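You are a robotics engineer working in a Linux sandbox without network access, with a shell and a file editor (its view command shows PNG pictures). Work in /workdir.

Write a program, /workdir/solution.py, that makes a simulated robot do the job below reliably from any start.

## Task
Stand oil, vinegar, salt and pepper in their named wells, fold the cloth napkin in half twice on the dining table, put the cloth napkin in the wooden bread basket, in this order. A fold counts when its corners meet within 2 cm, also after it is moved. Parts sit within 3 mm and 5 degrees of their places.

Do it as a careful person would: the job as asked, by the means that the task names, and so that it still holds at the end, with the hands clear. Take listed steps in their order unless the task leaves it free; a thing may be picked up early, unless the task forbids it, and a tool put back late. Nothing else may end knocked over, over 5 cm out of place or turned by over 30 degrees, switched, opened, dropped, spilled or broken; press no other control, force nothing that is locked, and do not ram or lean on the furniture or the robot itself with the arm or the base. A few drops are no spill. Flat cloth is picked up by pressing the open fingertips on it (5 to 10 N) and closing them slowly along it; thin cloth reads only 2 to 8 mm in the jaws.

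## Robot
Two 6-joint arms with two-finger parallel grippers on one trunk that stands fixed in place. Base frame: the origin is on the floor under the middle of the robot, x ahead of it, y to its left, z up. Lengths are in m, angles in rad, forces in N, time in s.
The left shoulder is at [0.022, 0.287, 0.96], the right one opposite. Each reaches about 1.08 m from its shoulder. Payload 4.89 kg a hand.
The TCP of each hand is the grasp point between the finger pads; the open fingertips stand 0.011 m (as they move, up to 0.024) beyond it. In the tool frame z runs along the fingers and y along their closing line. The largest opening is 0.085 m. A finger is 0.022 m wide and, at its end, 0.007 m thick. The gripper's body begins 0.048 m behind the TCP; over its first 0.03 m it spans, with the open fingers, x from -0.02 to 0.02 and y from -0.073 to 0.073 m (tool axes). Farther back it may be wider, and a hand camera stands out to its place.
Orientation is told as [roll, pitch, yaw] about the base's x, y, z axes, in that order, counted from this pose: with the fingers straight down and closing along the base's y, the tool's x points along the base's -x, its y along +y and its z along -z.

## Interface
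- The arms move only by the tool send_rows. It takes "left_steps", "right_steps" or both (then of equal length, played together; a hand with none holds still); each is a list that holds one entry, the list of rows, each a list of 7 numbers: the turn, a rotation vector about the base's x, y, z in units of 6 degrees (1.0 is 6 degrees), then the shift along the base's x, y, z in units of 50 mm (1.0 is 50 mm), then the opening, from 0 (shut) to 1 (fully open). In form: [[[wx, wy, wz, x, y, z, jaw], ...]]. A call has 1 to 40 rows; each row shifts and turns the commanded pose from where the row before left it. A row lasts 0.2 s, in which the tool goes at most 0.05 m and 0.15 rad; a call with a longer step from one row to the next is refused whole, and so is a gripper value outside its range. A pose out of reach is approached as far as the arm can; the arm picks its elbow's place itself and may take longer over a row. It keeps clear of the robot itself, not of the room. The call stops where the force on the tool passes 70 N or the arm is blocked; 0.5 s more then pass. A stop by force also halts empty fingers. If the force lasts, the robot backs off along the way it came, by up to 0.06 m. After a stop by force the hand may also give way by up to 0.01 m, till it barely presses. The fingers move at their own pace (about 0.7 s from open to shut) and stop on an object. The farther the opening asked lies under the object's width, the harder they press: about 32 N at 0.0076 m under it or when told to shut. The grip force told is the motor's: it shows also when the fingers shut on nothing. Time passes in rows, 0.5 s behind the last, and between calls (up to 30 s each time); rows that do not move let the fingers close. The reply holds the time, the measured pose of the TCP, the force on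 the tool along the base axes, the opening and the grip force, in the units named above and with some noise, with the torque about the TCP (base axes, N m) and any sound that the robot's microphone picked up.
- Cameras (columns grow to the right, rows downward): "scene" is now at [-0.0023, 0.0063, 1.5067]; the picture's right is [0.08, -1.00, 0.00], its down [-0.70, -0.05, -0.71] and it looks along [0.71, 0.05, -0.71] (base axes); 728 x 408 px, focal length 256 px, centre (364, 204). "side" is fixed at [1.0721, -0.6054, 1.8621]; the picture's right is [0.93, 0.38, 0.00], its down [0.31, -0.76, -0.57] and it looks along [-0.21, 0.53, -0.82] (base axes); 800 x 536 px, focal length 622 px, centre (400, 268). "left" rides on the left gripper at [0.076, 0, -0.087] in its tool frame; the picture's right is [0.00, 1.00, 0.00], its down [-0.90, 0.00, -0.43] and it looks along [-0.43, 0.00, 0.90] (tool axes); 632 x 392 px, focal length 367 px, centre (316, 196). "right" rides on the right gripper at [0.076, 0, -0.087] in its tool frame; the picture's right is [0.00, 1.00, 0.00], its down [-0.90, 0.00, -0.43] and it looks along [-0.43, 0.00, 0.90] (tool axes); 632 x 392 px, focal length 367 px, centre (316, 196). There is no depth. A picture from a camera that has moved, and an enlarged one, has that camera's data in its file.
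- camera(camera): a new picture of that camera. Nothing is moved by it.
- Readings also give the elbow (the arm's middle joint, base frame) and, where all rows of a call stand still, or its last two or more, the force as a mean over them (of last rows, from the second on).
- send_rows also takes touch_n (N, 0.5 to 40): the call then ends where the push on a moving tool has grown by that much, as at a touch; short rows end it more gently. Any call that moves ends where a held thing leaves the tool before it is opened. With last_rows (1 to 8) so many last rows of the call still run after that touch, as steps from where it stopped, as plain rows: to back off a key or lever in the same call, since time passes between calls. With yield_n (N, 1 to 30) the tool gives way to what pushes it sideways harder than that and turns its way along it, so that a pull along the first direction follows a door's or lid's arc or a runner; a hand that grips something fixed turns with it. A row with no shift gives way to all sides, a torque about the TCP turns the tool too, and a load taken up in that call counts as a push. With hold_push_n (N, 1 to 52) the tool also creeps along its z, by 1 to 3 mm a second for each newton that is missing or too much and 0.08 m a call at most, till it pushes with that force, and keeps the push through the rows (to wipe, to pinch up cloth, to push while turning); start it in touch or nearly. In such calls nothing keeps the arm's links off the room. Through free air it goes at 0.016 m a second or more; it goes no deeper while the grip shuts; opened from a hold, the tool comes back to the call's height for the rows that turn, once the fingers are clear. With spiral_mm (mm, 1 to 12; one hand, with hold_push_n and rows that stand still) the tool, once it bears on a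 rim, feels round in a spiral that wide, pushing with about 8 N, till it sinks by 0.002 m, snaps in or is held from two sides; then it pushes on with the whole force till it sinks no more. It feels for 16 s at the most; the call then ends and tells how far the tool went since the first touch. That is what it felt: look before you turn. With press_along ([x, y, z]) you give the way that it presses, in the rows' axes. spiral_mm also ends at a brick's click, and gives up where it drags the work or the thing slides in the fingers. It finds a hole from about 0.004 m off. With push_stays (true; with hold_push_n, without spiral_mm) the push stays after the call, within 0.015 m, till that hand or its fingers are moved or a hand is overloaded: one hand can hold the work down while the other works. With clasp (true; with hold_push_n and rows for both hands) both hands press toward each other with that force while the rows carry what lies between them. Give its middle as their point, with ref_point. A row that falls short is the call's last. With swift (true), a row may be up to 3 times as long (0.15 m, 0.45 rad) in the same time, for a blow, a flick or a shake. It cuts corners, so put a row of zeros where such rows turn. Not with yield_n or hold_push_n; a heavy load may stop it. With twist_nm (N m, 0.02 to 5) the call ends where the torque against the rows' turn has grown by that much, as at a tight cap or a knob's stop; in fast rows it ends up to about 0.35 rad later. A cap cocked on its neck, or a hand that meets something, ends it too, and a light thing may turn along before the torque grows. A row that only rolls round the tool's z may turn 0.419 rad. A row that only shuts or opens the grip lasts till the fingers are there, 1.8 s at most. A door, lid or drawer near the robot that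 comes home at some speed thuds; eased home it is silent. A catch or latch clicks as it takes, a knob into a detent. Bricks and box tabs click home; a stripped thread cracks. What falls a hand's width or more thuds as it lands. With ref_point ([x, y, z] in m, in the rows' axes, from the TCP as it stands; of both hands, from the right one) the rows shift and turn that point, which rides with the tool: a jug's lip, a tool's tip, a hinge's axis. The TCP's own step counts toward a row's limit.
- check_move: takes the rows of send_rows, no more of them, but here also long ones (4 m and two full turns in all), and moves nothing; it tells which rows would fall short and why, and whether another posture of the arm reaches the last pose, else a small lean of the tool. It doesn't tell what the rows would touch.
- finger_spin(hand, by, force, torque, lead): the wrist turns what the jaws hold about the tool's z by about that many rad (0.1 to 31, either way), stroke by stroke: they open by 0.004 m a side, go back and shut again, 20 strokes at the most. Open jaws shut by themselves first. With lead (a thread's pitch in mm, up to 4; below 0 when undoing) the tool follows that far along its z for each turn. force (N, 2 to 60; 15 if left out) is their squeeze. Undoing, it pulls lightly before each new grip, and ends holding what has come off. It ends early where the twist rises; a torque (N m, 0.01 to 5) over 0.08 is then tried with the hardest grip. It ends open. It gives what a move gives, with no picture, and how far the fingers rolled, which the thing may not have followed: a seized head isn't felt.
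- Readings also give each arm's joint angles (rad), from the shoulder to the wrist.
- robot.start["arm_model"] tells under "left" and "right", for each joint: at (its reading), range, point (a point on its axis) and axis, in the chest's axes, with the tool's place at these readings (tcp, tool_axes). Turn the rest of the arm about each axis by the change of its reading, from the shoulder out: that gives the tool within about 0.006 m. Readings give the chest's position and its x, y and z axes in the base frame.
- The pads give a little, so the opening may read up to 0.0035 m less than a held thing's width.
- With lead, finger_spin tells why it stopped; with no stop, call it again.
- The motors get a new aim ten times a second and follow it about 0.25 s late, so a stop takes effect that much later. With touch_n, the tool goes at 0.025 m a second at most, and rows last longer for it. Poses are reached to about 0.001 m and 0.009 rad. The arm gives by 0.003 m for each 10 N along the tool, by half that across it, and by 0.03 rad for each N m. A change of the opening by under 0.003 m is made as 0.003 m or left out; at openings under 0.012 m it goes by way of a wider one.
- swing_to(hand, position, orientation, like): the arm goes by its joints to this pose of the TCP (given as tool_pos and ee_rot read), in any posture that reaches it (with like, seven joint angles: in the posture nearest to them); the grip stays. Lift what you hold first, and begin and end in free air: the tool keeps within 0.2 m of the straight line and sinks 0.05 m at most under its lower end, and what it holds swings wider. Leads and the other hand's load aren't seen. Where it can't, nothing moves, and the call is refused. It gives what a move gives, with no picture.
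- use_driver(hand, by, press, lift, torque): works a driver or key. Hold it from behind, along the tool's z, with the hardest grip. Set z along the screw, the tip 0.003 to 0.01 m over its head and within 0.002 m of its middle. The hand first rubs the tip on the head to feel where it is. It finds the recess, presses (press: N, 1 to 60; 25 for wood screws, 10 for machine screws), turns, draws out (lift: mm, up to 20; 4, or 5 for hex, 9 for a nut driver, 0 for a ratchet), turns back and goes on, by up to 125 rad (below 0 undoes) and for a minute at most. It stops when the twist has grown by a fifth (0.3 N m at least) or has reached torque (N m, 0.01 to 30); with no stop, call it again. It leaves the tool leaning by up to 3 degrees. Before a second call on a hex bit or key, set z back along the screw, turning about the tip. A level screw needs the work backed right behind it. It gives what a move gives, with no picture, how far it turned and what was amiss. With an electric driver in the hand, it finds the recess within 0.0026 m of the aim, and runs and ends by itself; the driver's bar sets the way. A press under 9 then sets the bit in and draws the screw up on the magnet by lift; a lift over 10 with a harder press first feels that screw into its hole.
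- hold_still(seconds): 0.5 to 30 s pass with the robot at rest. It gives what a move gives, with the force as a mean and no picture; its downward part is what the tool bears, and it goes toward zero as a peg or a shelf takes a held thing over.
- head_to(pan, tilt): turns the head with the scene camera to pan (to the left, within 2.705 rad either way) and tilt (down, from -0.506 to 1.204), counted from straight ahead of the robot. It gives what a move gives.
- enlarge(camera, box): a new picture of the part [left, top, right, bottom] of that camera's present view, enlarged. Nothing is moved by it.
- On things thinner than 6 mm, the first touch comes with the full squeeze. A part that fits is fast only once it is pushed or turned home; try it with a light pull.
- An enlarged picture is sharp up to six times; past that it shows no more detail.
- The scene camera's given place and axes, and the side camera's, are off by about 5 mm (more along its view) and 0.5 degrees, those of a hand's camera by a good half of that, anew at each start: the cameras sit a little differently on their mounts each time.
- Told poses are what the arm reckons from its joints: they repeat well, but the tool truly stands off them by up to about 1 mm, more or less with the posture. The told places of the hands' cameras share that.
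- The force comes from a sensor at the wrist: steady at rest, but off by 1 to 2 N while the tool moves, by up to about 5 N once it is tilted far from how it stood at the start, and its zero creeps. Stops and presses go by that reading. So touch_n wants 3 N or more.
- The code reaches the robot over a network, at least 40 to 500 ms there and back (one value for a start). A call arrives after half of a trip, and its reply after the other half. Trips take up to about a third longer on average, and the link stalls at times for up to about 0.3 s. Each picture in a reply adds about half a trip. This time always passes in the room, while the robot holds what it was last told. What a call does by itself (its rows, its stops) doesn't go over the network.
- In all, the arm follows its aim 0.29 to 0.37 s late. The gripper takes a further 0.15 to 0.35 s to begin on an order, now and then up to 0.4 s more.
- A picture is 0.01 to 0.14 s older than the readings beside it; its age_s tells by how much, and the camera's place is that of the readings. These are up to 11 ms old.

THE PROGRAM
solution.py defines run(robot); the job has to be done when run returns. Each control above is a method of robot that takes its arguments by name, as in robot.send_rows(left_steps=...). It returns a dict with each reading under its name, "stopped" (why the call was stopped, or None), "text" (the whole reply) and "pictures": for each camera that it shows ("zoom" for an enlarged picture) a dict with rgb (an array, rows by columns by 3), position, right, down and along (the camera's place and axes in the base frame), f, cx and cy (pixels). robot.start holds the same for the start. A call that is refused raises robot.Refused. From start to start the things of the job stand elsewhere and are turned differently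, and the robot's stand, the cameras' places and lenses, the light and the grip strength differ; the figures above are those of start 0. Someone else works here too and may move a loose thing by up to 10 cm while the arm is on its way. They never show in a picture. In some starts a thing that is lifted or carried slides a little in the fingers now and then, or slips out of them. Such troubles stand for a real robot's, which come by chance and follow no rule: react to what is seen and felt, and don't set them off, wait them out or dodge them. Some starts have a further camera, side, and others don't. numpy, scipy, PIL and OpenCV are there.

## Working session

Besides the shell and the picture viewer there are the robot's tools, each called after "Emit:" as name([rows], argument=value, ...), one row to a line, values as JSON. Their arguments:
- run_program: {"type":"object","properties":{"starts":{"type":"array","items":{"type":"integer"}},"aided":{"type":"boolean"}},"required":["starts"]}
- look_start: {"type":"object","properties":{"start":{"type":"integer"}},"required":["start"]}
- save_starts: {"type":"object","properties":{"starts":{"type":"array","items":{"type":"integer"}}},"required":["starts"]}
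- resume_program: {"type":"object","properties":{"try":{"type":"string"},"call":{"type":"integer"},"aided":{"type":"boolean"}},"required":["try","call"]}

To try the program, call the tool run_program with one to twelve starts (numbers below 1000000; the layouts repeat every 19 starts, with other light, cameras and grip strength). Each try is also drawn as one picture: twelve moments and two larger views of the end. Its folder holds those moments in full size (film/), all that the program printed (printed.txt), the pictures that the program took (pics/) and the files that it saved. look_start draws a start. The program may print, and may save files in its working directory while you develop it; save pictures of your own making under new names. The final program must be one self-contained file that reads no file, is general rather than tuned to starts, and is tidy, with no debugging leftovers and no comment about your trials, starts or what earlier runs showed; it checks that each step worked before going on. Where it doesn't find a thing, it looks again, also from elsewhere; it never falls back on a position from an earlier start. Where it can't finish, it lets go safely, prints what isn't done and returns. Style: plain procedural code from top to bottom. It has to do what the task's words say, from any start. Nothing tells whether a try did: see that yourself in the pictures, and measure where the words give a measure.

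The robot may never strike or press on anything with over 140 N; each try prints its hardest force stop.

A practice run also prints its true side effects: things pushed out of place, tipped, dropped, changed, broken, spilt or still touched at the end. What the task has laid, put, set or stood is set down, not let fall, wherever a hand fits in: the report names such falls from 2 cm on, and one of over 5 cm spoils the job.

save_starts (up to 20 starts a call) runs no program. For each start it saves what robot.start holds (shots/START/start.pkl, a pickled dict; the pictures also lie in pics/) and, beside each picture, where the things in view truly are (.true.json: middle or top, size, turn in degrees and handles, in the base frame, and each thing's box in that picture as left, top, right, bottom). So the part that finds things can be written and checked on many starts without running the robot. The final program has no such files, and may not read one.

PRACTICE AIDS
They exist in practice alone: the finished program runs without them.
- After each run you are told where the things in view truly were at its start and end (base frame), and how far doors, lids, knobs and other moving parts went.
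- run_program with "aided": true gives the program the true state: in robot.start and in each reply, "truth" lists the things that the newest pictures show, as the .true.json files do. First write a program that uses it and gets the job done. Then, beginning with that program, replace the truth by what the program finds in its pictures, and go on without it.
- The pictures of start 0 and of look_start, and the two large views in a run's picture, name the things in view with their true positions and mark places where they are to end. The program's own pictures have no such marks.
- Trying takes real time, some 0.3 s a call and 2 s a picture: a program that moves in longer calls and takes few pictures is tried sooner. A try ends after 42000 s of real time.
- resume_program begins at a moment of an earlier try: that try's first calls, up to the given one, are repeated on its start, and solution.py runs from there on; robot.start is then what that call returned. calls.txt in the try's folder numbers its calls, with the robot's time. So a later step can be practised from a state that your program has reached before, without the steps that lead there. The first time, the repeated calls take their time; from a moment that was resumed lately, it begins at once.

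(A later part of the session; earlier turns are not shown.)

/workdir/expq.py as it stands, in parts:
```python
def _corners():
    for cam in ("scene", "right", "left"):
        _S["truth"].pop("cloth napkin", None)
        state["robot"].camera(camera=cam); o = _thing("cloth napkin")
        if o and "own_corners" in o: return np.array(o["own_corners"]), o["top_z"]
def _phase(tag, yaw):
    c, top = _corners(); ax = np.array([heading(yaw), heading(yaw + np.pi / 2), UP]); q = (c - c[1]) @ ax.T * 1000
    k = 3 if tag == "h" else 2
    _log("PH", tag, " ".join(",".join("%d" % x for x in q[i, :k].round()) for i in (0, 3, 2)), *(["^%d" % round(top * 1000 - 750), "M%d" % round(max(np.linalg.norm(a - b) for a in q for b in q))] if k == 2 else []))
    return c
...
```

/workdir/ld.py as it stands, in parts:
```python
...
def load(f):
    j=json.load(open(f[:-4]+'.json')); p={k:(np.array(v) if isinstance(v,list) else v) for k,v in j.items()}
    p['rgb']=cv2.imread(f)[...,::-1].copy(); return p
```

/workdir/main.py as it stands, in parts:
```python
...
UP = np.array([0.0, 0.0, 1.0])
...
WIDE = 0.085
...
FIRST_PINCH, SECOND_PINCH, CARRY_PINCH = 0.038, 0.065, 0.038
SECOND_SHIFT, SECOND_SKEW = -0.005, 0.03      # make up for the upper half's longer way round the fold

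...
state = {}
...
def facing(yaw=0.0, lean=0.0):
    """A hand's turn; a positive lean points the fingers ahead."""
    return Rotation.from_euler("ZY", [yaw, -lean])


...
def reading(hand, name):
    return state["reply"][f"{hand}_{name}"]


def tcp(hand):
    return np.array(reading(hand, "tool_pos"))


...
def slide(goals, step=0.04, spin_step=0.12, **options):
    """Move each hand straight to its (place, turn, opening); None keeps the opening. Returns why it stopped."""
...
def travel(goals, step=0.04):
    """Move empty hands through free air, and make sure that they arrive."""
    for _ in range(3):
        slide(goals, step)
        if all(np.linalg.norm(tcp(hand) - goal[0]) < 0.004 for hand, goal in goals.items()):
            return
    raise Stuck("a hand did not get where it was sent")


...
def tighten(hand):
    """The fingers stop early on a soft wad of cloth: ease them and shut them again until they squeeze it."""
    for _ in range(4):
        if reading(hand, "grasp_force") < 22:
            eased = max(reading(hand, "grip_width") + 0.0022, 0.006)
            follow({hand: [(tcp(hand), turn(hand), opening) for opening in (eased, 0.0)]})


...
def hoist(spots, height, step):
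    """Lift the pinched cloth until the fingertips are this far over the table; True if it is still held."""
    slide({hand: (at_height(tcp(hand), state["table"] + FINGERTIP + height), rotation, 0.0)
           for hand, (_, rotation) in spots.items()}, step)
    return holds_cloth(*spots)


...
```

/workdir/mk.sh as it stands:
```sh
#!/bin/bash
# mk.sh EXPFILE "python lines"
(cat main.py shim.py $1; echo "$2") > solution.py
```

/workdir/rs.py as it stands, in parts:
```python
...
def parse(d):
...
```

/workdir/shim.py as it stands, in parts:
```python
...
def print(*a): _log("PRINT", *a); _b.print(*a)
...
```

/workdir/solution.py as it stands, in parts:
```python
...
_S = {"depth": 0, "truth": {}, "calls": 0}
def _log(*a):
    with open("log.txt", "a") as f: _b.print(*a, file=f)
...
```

```bash
cd /workdir && cat expq.py; echo ------; cat expc.py; echo -----; cat q.py; echo ----; cat qt.py; echo ---; cat rs.py
```

```text
def _corners():
    for cam in ("scene", "right", "left"):
        _S["truth"].pop("cloth napkin", None)
        state["robot"].camera(camera=cam); o = _thing("cloth napkin")
        if o and "own_corners" in o: return np.array(o["own_corners"]), o["top_z"]
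def _phase(tag, yaw):
    c, top = _corners(); ax = np.array([heading(yaw), heading(yaw + np.pi / 2), UP]); q = (c - c[1]) @ ax.T * 1000
    k = 3 if tag == "h" else 2
    _log("PH", tag, " ".join(",".join("%d" % x for x in q[i, :k].round()) for i in (0, 3, 2)), *(["^%d" % round(top * 1000 - 750), "M%d" % round(max(np.linalg.norm(a - b) for a in q for b in q))] if k == 2 else []))
    return c
def _run(robot):
    start = robot.start; n = _start(); P = _par(n); _log("PAR", dict(P=P)); rng = np.random.default_rng(n)
    state.update(robot=robot, reply=start, table=.75, done=[], opening=dict.fromkeys(HANDS, WIDE), mount={h: np.zeros(6) for h in HANDS},
                 shoulder={"left": np.array([.06, .42, .96]), "right": np.array([.06, -.42, .96])})
    t = start["truth"]; o = [o for o in (t["things"] if isinstance(t, dict) else t) if "basket" in o["name"]][0]
    _S["basket"] = (at_height(o.get("centre", o.get("top")), .754), np.radians((o["yaw"] + 45) % 90 - 45))
    c = np.array([[.686, -.125, .751], [.985, -.085, .751], [.952, .217, .751], [.651, .177, .751]]) + level(rng.normal(0, .0007, (4, 3)))
    ahead, spots = side_grips(c); width = .302; hang = (width - FIRST_PINCH) / 2
    if tcp("left")[1] < .15: travel({"left": (np.array([.62, .25, 1.05]), facing(), WIDE)})
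    travel({hand: (spot + UP * .16, rotation, FIRST_PINCH) for hand, (spot, rotation) in spots.items()})
    pinch(spots, FIRST_PINCH); hoist(spots, hang + .02, .02)
    lay_down({hand: (at_height(spot - ahead * 0.12, .75), rotation) for hand, (spot, rotation) in spots.items()}, -ahead, [(0.18, hang + 0.022, 0.3), (0, 0.01, 0.55)], 0.025)
    travel({"right": (np.array([.58, -.35, 1.0]), facing(), WIDE), "left": (np.array([.72, .12, .93]), facing(.1), WIDE)})
    c, _ = _corners(); left = unit(level(c[2] + c[3] - c[0] - c[1])); ahead = np.cross(left, UP); yaw = bearing(ahead)
    middle = at_height(c.mean(0) - ahead * .072, .75) + level(rng.normal(0, .0007, 3))
    hang = (width - P["w"]) / 2 + 0.013; rotation = facing(yaw + P["skew"])
    spots = {"left": (middle + left * P["shift"] + ahead * P["du"], rotation)}
    _fold2(P, spots, middle, ahead, left, yaw, hang, rotation)
    c = _phase("2", yaw)
    _, middle, half = measure_square(at_height(c.mean(0) - ahead * .07 + left * .07, .75), left, width)
    if P.get("carry", 1):
        floor = np.array(_thing("wooden bread basket").get("centre", [0, 0, 0])) if 0 else None
        _carry(P, at_height(middle, .75), left, half, yaw)
    _log("PRINT", "")
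def _fold2(P, spots, middle, ahead, left, yaw, hang, rotation):
    pinch(spots, P["w"], closing=np.linspace(1, 0, P["rows"] + 1)[1:])
    if P["up"]: regrip("left", P["up"]); tighten("left")
    hang += P["up"] - .008
    hoist(spots, hang + 0.035, 0.02); _phase("h", yaw); d = P["drag"]
    profile = [(0.18 + d, hang + 0.03, 0.15), (0.125 + d, hang - 0.015, 0.25), (d, 0.016, 0.5), (0, 0.012, 0.5)]
    lay_down({"left": (middle + left * 0.08 + ahead * P["du"], rotation)}, left, profile, 0.035)
def _carry(P, middle, spine, half, yaw):
    w = P.get("cw", .038)
    spots = {"left": (middle + spine * (half - w / 2 + 0.004) + heading(yaw) * P.get("cdu", 0), facing(yaw))}
    pinch(spots, w, -spine * w / 2, (0.85, 0.7, 0.55, 0.4, 0.25, 0.1, 0, 0, 0)); hoist(spots, 0.175, 0.025)
    floor, yaw = _S["basket"]; spine = heading(yaw + np.pi / 2)
    profile = [(0.165, 0.17, 0), (0.143, 0.12, 0), (0.06, 0.06, 0.125), (0, 0.012, 0.25)]
    lay_down({"left": (floor + spine * .04, facing(yaw))}, spine, profile, 0.012)
    _phase("3", yaw)
def _tight(hand, _f=tighten):
    a = reading(hand, "grip_width"); n = _S["calls"]; _f(hand)
    _log("TI", "%.1f" % (a * 1000) + (">%.1f" % (reading(hand, "grip_width") * 1000) + "'" * (_S["calls"] - n - 1) if _S["calls"] > n else "") + ("!" if reading(hand, "grasp_force") < 22 else ""))
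tighten = _tight
def _k(n):
    """index among usable starts (layouts 6 and 16 left out), mod 12"""
    return sum(m % 19 not in (6, 16) for m in range(625, n)) % 12
------
def _setup(n):
    global stand_bottles
    stand_bottles = lambda: (find_stand(), park("right"), {})[2]
-----
import sys,glob,rs,re
for run in sys.argv[1:]:
  for d in sorted(glob.glob(f'runs/{run}_*'),key=lambda d:int(d.split('start')[1])):
    r=rs.parse(d); L=open(d+'/log.txt').read().split('\n')
    print(r['start'],' '.join(f'{v}' for k,v in r['par']['P'].items() if k in r["par"]["P"].get("show",k).split() and k!='show'),'|',' |'.join(l[3:] for l in L if l.startswith('PH')),'|',' '.join(l[3:] for l in L if l.startswith('TI')),r['end'])
----
import sys,glob,cv2,numpy as np
from main import *
from ld import load
ims=[]
for d in sorted(glob.glob(f'runs/{sys.argv[1]}_*'),key=lambda d:int(d.split('start')[1])):
    fs=sorted(glob.glob(d+'/pics/*left.png'))
    if len(fs)<2: continue
    v=view_of(load(fs[-1]),np.zeros(6),.085); o,_=cloth_outline(v,np.array([.76,.06,.753]),.25)
    if o is None: continue
    mid=(o.min(0)+o.max(0))/2; im=np.nan_to_num(colours(v,grid(mid,.1,.1/110,.11)[::-1,::-1]))
    im=np.clip(im*150/np.median(im[90:130,90:130,2]),0,255).astype('u1').copy(); cv2.putText(im,d.split('start')[1],(3,14),0,.5,(255,255,0),1); ims.append(im)
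ims+=[0*ims[0]]*(-len(ims)%6)
cv2.imwrite('my/a.png',np.vstack([np.hstack(ims[i:i+6]) for i in range(0,len(ims),6)])[...,::-1])
---
"""rs.py RUN... : one line per start"""
import sys,glob,re,numpy as np
def parse(d):
    L=open(d+'/log.txt').read().split('\n'); r={'start':int(d.split('start')[1]),'gap':{},'w':[], 'par':None,'yaw':{}}
    for i,l in enumerate(L):
        if l.startswith('PAR'): r['par']=eval(l[4:])
        if l.startswith('GAP'):
            r['gap'][l.split()[1]]=(np.array(eval(l.split(' C ')[1])),float(re.search(r'top (\S+)',l)[1]))
        if l.startswith('   widths'): r['w'].append(L[i-1].split()[3][0]+'/'.join('%.1f'%(1000*float(x)) for x in re.findall(r"', (\S+),",l)))
        m=re.search(r'measure_strip .*\], (\S+)\)',l)
        if m: r['yaw']['1']=r['yaw']['2']=float(m[1])
        m=re.search(r'find_basket .*\], (\S+)\)',l)
        if m: r['yaw']['3']=float(m[1])
    r['tries']=sum(' stand_bottle ' in l for l in L); r['low']=sum('lower_bottle' in l for l in L); r['moved']=sum('MOVED' in l for l in L)
    r['slip']=sum('carry_bottle  -> False' in a and 'grip_bottle' in b+c and 'None' not in b+c for a,b,c in zip(L[2:],L[1:],L) if 'carry_bottle' not in b)
    r['push']=sum('push_basket_off' in l for l in L)
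    r['end']=' '.join(l[6:] for l in L if l.startswith('PRINT'))[:70]+(' EXC' if any(l.startswith('EXC') for l in L) else '')
    r['wall']=[l.split()[2] for l in L if l.startswith('END')]
    return r
def uv(r,k):
    c,top=r['gap'][k]; y=r['yaw'][k]; q=c[:,:2]@np.array([[np.cos(y),-np.sin(y)],[np.sin(y),np.cos(y)]])*1000
    return q,top
if __name__=='__main__':
  for run in sys.argv[1:]:
    for d in sorted(glob.glob(f'runs/{run}_*'),key=lambda d:int(d.split('start')[1])):
        r=parse(d); s=f"{r['start']:4d} t{r['tries']}l{r['low']}m{r['moved']}s{r['slip']}p{r['push']}"
        if '1' in r['gap']:
            q,top=uv(r,'1'); s+=' |1 %d,%d %d,%d ^%d'%(*(q[0]-q[1]).round(),*(q[3]-q[2]).round(),round(top*1000)-750)
        for k in '23':
            if k in r['gap']:
                q,top=uv(r,k); s+=' |%s '%k+' '.join('%d,%d'%tuple((q[i]-q[1]).round()) for i in (0,3,2))+' ^%d M%d'%(round(top*1000)-750,round(max(np.linalg.norm(a-b) for a in q for b in q)))
        print(s,'|',' '.join(r['w']),'|',r['end'].replace('All done.','OK'),*r['wall'])
```

```bash
cd /workdir && python3 q.py 026 028; grep -h PAR runs/026_start625/log.txt runs/028_*/log.txt | head -3; python3 rs.py 025
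```

```text
625 0 4 | h 18,21,-4 21,25,7 24,27,7 |2 4,-6 5,8 9,11 ^14 M17 |3 -8,53 -47,52 57,11 ^37 M114 |  
626 0 2 | h 16,16,-5 20,23,8 25,33,9 |2 4,-6 7,8 11,12 ^20 M19 |3 4,-7 3,0 -1,-6 ^22 M9 |  
627 0 4 | h 15,22,-5 11,33,4 22,39,7 |2 10,-2 2,10 11,10 ^20 M17 |3 4,-6 2,17 5,5 ^21 M24 |  
628 0 2 | h 10,7,-11 12,20,5 18,20,6 |2 -1,-12 -5,3 2,7 ^18 M19 |3 -7,-17 -24,-11 -24,-15 ^20 M28 |  
629 0.012 4 | h 11,8,-13 4,16,-3 16,18,2 |2 2,-11 -7,0 4,6 ^22 M17 |3 -3,-15 -9,-3 -5,-2 ^28 M16 |  
630 0.012 2 | h -3,15,-15 20,16,-1 22,16,1 |2 -4,-12 15,2 18,8 ^20 M30 |3 2,-8 13,-4 15,-1 ^24 M16 |  
631 0.012 4 | h 7,4,-9 -2,29,-20 7,30,-17 |2 2,-8 -6,-11 0,-10 ^27 M13 |3 2,-6 -6,-9 -10,-22 ^26 M25 |  
632 0.012 2 | h 10,7,-7 13,14,-2 17,24,0 |2 4,-5 3,0 10,4 ^17 M12 |3 3,-6 1,-2 10,4 ^22 M13 |  
634 0.024 4 | h 6,15,-10 13,45,-5 17,46,-2 |2 1,-10 9,-3 17,4 ^37 M21 |3 -1,-13 3,-10 -4,41 ^31 M54 |  
635 0.024 2 | h 4,11,-9 6,15,-12 10,53,0 |2 0,-8 -3,-10 7,1 ^30 M15 |3 2,-7 2,-9 4,-3 ^28 M10 |  
636 0.024 4 | h 4,9,-8 -11,29,-12 -7,42,-9 |2 2,-6 -18,-10 -10,-4 ^25 M21 |3 5,-4 -8,-4 -12,-8 ^27 M17 |  
637 0.024 2 | h 1,4,-15 9,24,-4 15,27,-1 |2 0,-14 4,-3 10,4 ^23 M21 |3 -3,-24 -8,-18 -6,4 ^34 M27 |  
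638 0 0.03 4 | h 2,8,-10 4,50,-20 10,51,-18 |2 0,-8 -8,-15 -3,-13 ^22 M18 |3 2,-7 -23,-27 -10,-28 ^30 M36 | 2.0>1.7 2.0>1.7 6.8>3.1 6.5>4.8 
639 0 0.04 4 | h 3,9,-13 15,49,-22 17,48,-18 |2 1,-7 -6,-13 -3,-11 ^22 M16 |3 3,-5 -3,-9 -6,-15 ^29 M17 | 2.0>2.0'''! 2.0>1.7'''! 6.8>3.7'''! 6.1>4.8'''! 
640 0 0.03 2 | h 4,4,-7 11,45,-24 8,45,-23 |2 2,-5 -7,-18 -5,-16 ^43 M20 |3 2,-6 -17,-23 -12,-22 ^45 M29 | 1.5 1.5 4.3>3.2 4.1>2.8 
641 0 0.04 2 | h 8,9,-9 10,30,-17 17,45,-16 |2 2,-6 -7,-14 1,-11 ^20 M17 |3 2,-6 5,-11 9,-14 ^29 M17 | 2.0>1.6 2.0>1.6 3.2 4.0 
642 0 0.03 3 | h 4,8,-10 4,33,-20 10,33,-16 |2 1,-7 -9,-14 -2,-10 ^22 M17 |3 2,-8 -22,-19 -21,-21 ^27 M29 | 1.9>1.5 1.9>1.5 4.4>3.3 3.3 
644 0 0.04 3 | h 4,6,-6 -5,44,-16 1,49,-12 |2 2,-5 -10,-14 -3,-12 ^20 M17 |3 2,-5 -11,-16 -14,-23 ^36 M27 | 2.2>1.4 2.2>1.4 4.0>3.2 4.0>3.2 
645 0.008 0.03 4 | h 1,15,-16 6,38,-25 18,32,-12 |2 -1,-11 -14,-23 -1,-6 ^25 M27 |3 -2,-13 -30,-28 -20,-26 ^34 M41 | 2.0>1.5 2.0>1.5 3.2 2.7 3.2 
646 0.008 0.04 4 | h 4,3,-6 7,37,-21 12,41,-18 |2 4,-4 -1,-17 7,-11 ^43 M17 |3 3,-5 2,-15 -27,-18 ^44 M33 | 2.0>2.0 2.0>1.5 3.2 2.7 6.5>3.2 
647 0.008 0.03 2 | h 14,4,-6 15,8,-10 24,22,-5 |2 11,-1 9,-2 19,4 ^30 M19 |3 8,-5 2,-9 8,-8 ^31 M12 | 2.0>1.7 2.0>1.7 2.8 2.8 3.6 
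648 0.008 0.04 2 | h 11,9,-21 8,27,-8 11,29,-9 |2 -1,-18 -9,-5 -6,-4 ^21 M19 |3 -3,-22 1,-19 6,-21 ^23 M23 | 2.0>2.0 1.5 4.8>2.8 2.8 6.4>2.8 
649 0.008 0.03 3 | h 6,8,-9 10,42,-24 18,45,-19 |2 2,-7 -10,-25 2,-16 ^41 M27 |3 4,-5 -14,-39 -8,-38 ^45 M41 | 2.0>1.5 2.0>1.5 6.4>3.5 2.9 2.9 
650 0.008 0.04 3 | h 3,10,-8 3,15,-13 9,26,-10 |2 2,-7 -2,-10 4,-6 ^18 M11 |3 3,-6 -19,-19 -16,-23 ^27 M28 | 2.0>1.7 2.0>1.7 3.1 3.1 5.3>3.9 
PAR {'P': {'du': 0, 'rows': 4, 'w': 0.065, 'skew': 0.03, 'shift': -0.002, 'drag': 0.06, 'show': 'du rows'}}
PAR {'P': {'du': 0, 'up': 0, 'cw': 0.03, 'rows': 4, 'w': 0.065, 'skew': 0.025, 'shift': -0.006, 'drag': 0.06, 'show': 'up cw rows'}}
PAR {'P': {'du': 0, 'up': 0, 'cw': 0.04, 'rows': 4, 'w': 0.065, 'skew': 0.025, 'shift': -0.006, 'drag': 0.06, 'show': 'up cw rows'}}
 612 t0l0m0s0p0 |1 3,-4 -1,-4 ^12 |2 1,-8 -6,-6 3,-2 ^19 M9 |3 3,-8 -2,-10 2,-12 ^29 M12 | p1.5/1.9 h1.5/1.9 p5.2 r2.2 h2.2 p4.8 h4.4 | Not done: oil, vinegar, salt, pepper 1548
 613 t0l0m0s0p0 |1 1,-5 -1,-5 ^12 |2 -1,-8 -4,-5 0,-1 ^23 M8 |3 1,-8 7,-2 8,-2 ^31 M9 | p2.0/1.7 h2.0/1.7 p7.3 r3.1 h3.1 p3.9 h3.9 | Not done: oil, vinegar, salt, pepper 1414
 614 t0l0m0s0p1 |1 4,3 -18,7 ^12 |2 3,0 -11,-7 9,8 ^21 M25 |3 1,-3 -12,-10 -8,-3 ^27 M16 | p1.6/1.6 h1.6/1.6 p3.1 r2.9 h2.9 p3.6 h3.6 | Not done: oil, vinegar, salt, pepper 1667
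 615 t0l0m0s0p0 |1 2,-4 -2,-5 ^12 |2 2,-7 -11,-14 -5,-9 ^21 M18 |3 1,-8 -7,-11 -15,-23 ^27 M27 | p1.6/1.6 h1.6/1.6 p2.8 r2.8 h2.8 p7.2 h7.2 | Not done: oil, vinegar, salt, pepper 1289
 616 t0l0m0s0p0 |1 1,-5 -2,-5 ^12 |2 1,-11 -2,2 6,5 ^21 M17 |3 2,-10 -4,-3 -2,-5 ^29 M10 | p1.6/1.6 h1.6/1.6 p6.4 r2.4 h2.4 p3.6 h3.6 | Not done: oil, vinegar, salt, pepper 1418
 617 t0l0m0s0p0 |1 3,-4 -1,-4 ^12 |2 2,-8 -7,3 -3,25 ^25 M33 |3 1,-11 2,-1 4,-8 ^24 M11 | p2.1/2.1 h2.1/2.1 p7.3 r2.4 h2.4 p3.2 h2.8 | Not done: oil, vinegar, salt, pepper 1424
 618 t0l0m0s0p0 |1 2,-4 -1,-4 ^14 |2 0,-8 -8,-7 2,-1 ^21 M11 |3 2,-8 0,-9 -1,-13 ^30 M13 | p1.9/1.6 h1.9/1.6 p6.1 r2.9 h2.9 p4.0 h3.5 | Not done: oil, vinegar, salt, pepper 1499
 619 t0l0m0s0p0 |1 1,-5 -2,-5 ^12 |2 1,-7 -15,5 -16,54 ^36 M64 |3 -4,-18 -11,-29 -21,-30 ^34 M37 | p1.7/1.7 h1.7/1.7 p2.8 r2.8 h2.8 p3.6 h3.1 | Not done: oil, vinegar, salt, pepper 1470
 620 t0l0m0s0p0 |1 3,-4 0,-4 ^16 |2 -1,-10 -12,-11 -1,-5 ^19 M16 |3 1,-9 5,-5 11,-4 ^30 M12 | p2.9/1.6 h2.0/1.6 p6.8 r3.2 r2.9 h2.9 p6.0 h5.2 | Not done: oil, vinegar, salt, pepper 1706
 621 t0l0m0s0p0 |1 2,-4 -2,-4 ^17 |2 1,-6 1,-7 12,8 ^38 M18 |3 3,-6 -2,-25 -2,-30 ^37 M30 | p2.0/1.7 h2.0/1.7 p7.3 r5.6 r5.6 r5.3 r2.6 h2.6 p3.3 h3.3 | Not done: oil, vinegar, salt, pepper 1861
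 622 t0l0m0s0p0 |1 2,-4 -1,-4 ^14 |2 2,-9 -8,5 3,6 ^16 M17 |3 1,-12 0,1 -4,-6 ^30 M13 | p2.9/2.1 h2.1/1.6 p6.5 r2.3 h2.3 p2.9 h2.9 | Not done: oil, vinegar, salt, pepper 1416
 623 t0l0m0s0p0 |1 2,-4 -2,-5 ^13 |2 2,-6 5,-14 11,-7 ^29 M14 |3 3,-5 -8,-25 -10,-31 ^36 M33 | p1.8/1.8 h1.8/1.8 p6.3 r2.8 h2.8 p4.6 h3.5 | Not done: oil, vinegar, salt, pepper 1479
```

```bash
cd /workdir && ls runs/026_start625 runs/026_start625/pics runs/026_start625/film; cat runs/026_start625/calls.txt | cut -c1-110 | head -40; python3 - <<'E'
import json
t=json.load(open('shots/500/pics/'+[f for f in __import__('os').listdir('shots/500/pics') if f.endswith('scene.true.json')][0]))
for o in (t['things'] if isinstance(t,dict) else t):
    if 'napkin' in o['name']: print(o)
E
```

```text
runs/026_start625:
calls.txt
film
film.png
log.txt
pics
printed.txt
solution.py

runs/026_start625/film:
00_0s.png
01_6s.png
02_30s.png
03_38s.png
04_39s.png
05_53s.png
06_54s.png
07_66s.png
08_72s.png
09_78s.png
10_90s.png
11_90s.png

runs/026_start625/pics:
000_left.json
000_left.png
000_right.json
000_right.png
000_scene.json
000_scene.png
000_side.json
000_side.png
016_scene.json
016_scene.png
024_scene.json
024_scene.png
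030_scene.json
030_scene.png
032_left.json
032_left.png
044_scene.json
044_scene.png
1 1.8 s send_rows
2 5.7 s send_rows
3 7.3 s send_rows
4 8.9 s send_rows
5 21.8 s send_rows
6 24.4 s send_rows
7 26.1 s send_rows
8 30.3 s send_rows
9 32.6 s send_rows
10 34.5 s send_rows
11 38.2 s send_rows
12 38.6 s camera
13 40.6 s send_rows
14 42.2 s send_rows
15 47.1 s send_rows
16 50.7 s send_rows
17 53.5 s send_rows
18 53.8 s camera
19 56.5 s send_rows
20 61.7 s send_rows
21 63.9 s send_rows
22 65.6 s send_rows
23 65.9 s camera
24 68.0 s send_rows
25 68.3 s camera
26 70.5 s send_rows
27 72.0 s send_rows
28 75.8 s send_rows
29 78.5 s send_rows
30 81.2 s send_rows
31 85.2 s send_rows
32 87.3 s send_rows
33 89.2 s send_rows
34 89.6 s camera
{'name': 'cloth napkin', 'centre': [0.821, 0.051, 0.751], 'corners': [[0.951, 0.217, 0.751], [0.651, 0.177, 0.751], [0.686, -0.125, 0.751], [0.985, -0.085, 0.751]], 'top_z': 0.754, 'own_corners': [[0.686, -0.125, 0.751], [0.985, -0.085, 0.751], [0.951, 0.217, 0.751], [0.651, 0.177, 0.751]], 'lies_open': 1.0, 'box': [325, 177, 405, 229]}
```

```bash
cd /workdir && python3 - <<'E'
s=open('main.py').read()
s=s.replace('''    for _ in range(4):
        if reading(hand, "grasp_force") < 22:
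''','''    for _ in range(3):
        if reading(hand, "grip_width") > 0.0034:
''')
s=s.replace("SECOND_SHIFT, SECOND_SKEW = -0.005, 0.03 ","SECOND_SHIFT, SECOND_SKEW = -0.002, 0.03 ")
open('main.py','w').write(s)
s=open('expq.py').read()
s=s.replace('''travel({"right": (np.array([.58, -.35, 1.0]), facing(), WIDE), "left"''','''slide({"right": (np.array([.56, .0, .86]), facing(.15, .9), WIDE) if P.get("peek") else (np.array([.58, -.35, 1.0]), facing(), WIDE), "left"''')
s=s.replace('''    c, _ = _corners(); left =''','''    _S["peek"] = P.get("peek")
    c, _ = _corners(); left =''')
s=s.replace('''    if P["up"]: regrip''','''    _peek("a", middle, .09)
    if P["up"]: regrip''')
s=s.replace('''_phase("h", yaw); d =''','''_phase("h", yaw); _peek("b", middle + UP * .1, .13); d =''')
s=s.replace('''left, profile, 0.035)
''','''left, profile, 0.035)
    _peek("c", middle + left * .03, .12)
''')
s=s.replace('''0, 0, 0)); hoist(spots, 0.175, 0.025)''','''0, 0, 0)); _peek("d", middle + spine * .03, .1); hoist(spots, 0.175, 0.025); _peek("e", tcp("left") - UP * .09, .13)''')
s=s.replace('''("!" if reading(hand, "grasp_force") < 22 else "")''','''("!" if reading(hand, "grasp_force") < 18 else "")''')
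s+='''def _peek(tag, at, half):
    if not _S.get("peek"): return
    for cam in ("right", "side"):
        if cam == "side":
            if "side" not in state["robot"].start["pictures"]: continue
            p = state["robot"].start["pictures"]["side"]
        else: p = _S.get("rp") or _S.setdefault("rp", state["robot"].camera(camera="right")["pictures"]["right"])
        l = np.array([p["right"], p["down"], p["along"]]) @ (at - np.array(p["position"])); u, v = p["cx"] + p["f"] * l[0] / l[2], p["cy"] + p["f"] * l[1] / l[2]; r = p["f"] * half / l[2]
        H, W = np.shape(p["rgb"])[:2]
        try: z = state["robot"].enlarge(camera=cam, box=[int(max(u - r, 0)), int(max(v - r * .75, 0)), int(min(u + r, W)), int(min(v + r * .75, H))])["pictures"]["zoom"]
        except Exception as e: _log("PEEK", e); continue
        im = np.array(z["rgb"], np.uint8)[..., ::-1]
        cv2.imwrite(f"peek_{tag}_{cam}.png", im[::-1, ::-1] if cam == "right" else im)
'''
open('expq.py','w').write(s)
E
./mk.sh expq.py 'def _par(n):
    k=_k(n); w,shift,up=[(.065,-.002,.008),(.065,-.002,0),(.052,-.002,0),(.052,-.005,0),(.044,-.002,0),(.044,-.005,0),(.058,-.002,0),(.058,-.005,0),(.038,-.002,0),(.038,-.005,0),(.065,0,0),(.052,0,0)][k]
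    return dict(du=0,up=up,cw=.038,rows=4,w=w,skew=.028,shift=shift,drag=.06,peek=1,show="w shift up")'
python3 -c "import ast;ast.parse(open('solution.py').read())"
```

```text
(no output)
```

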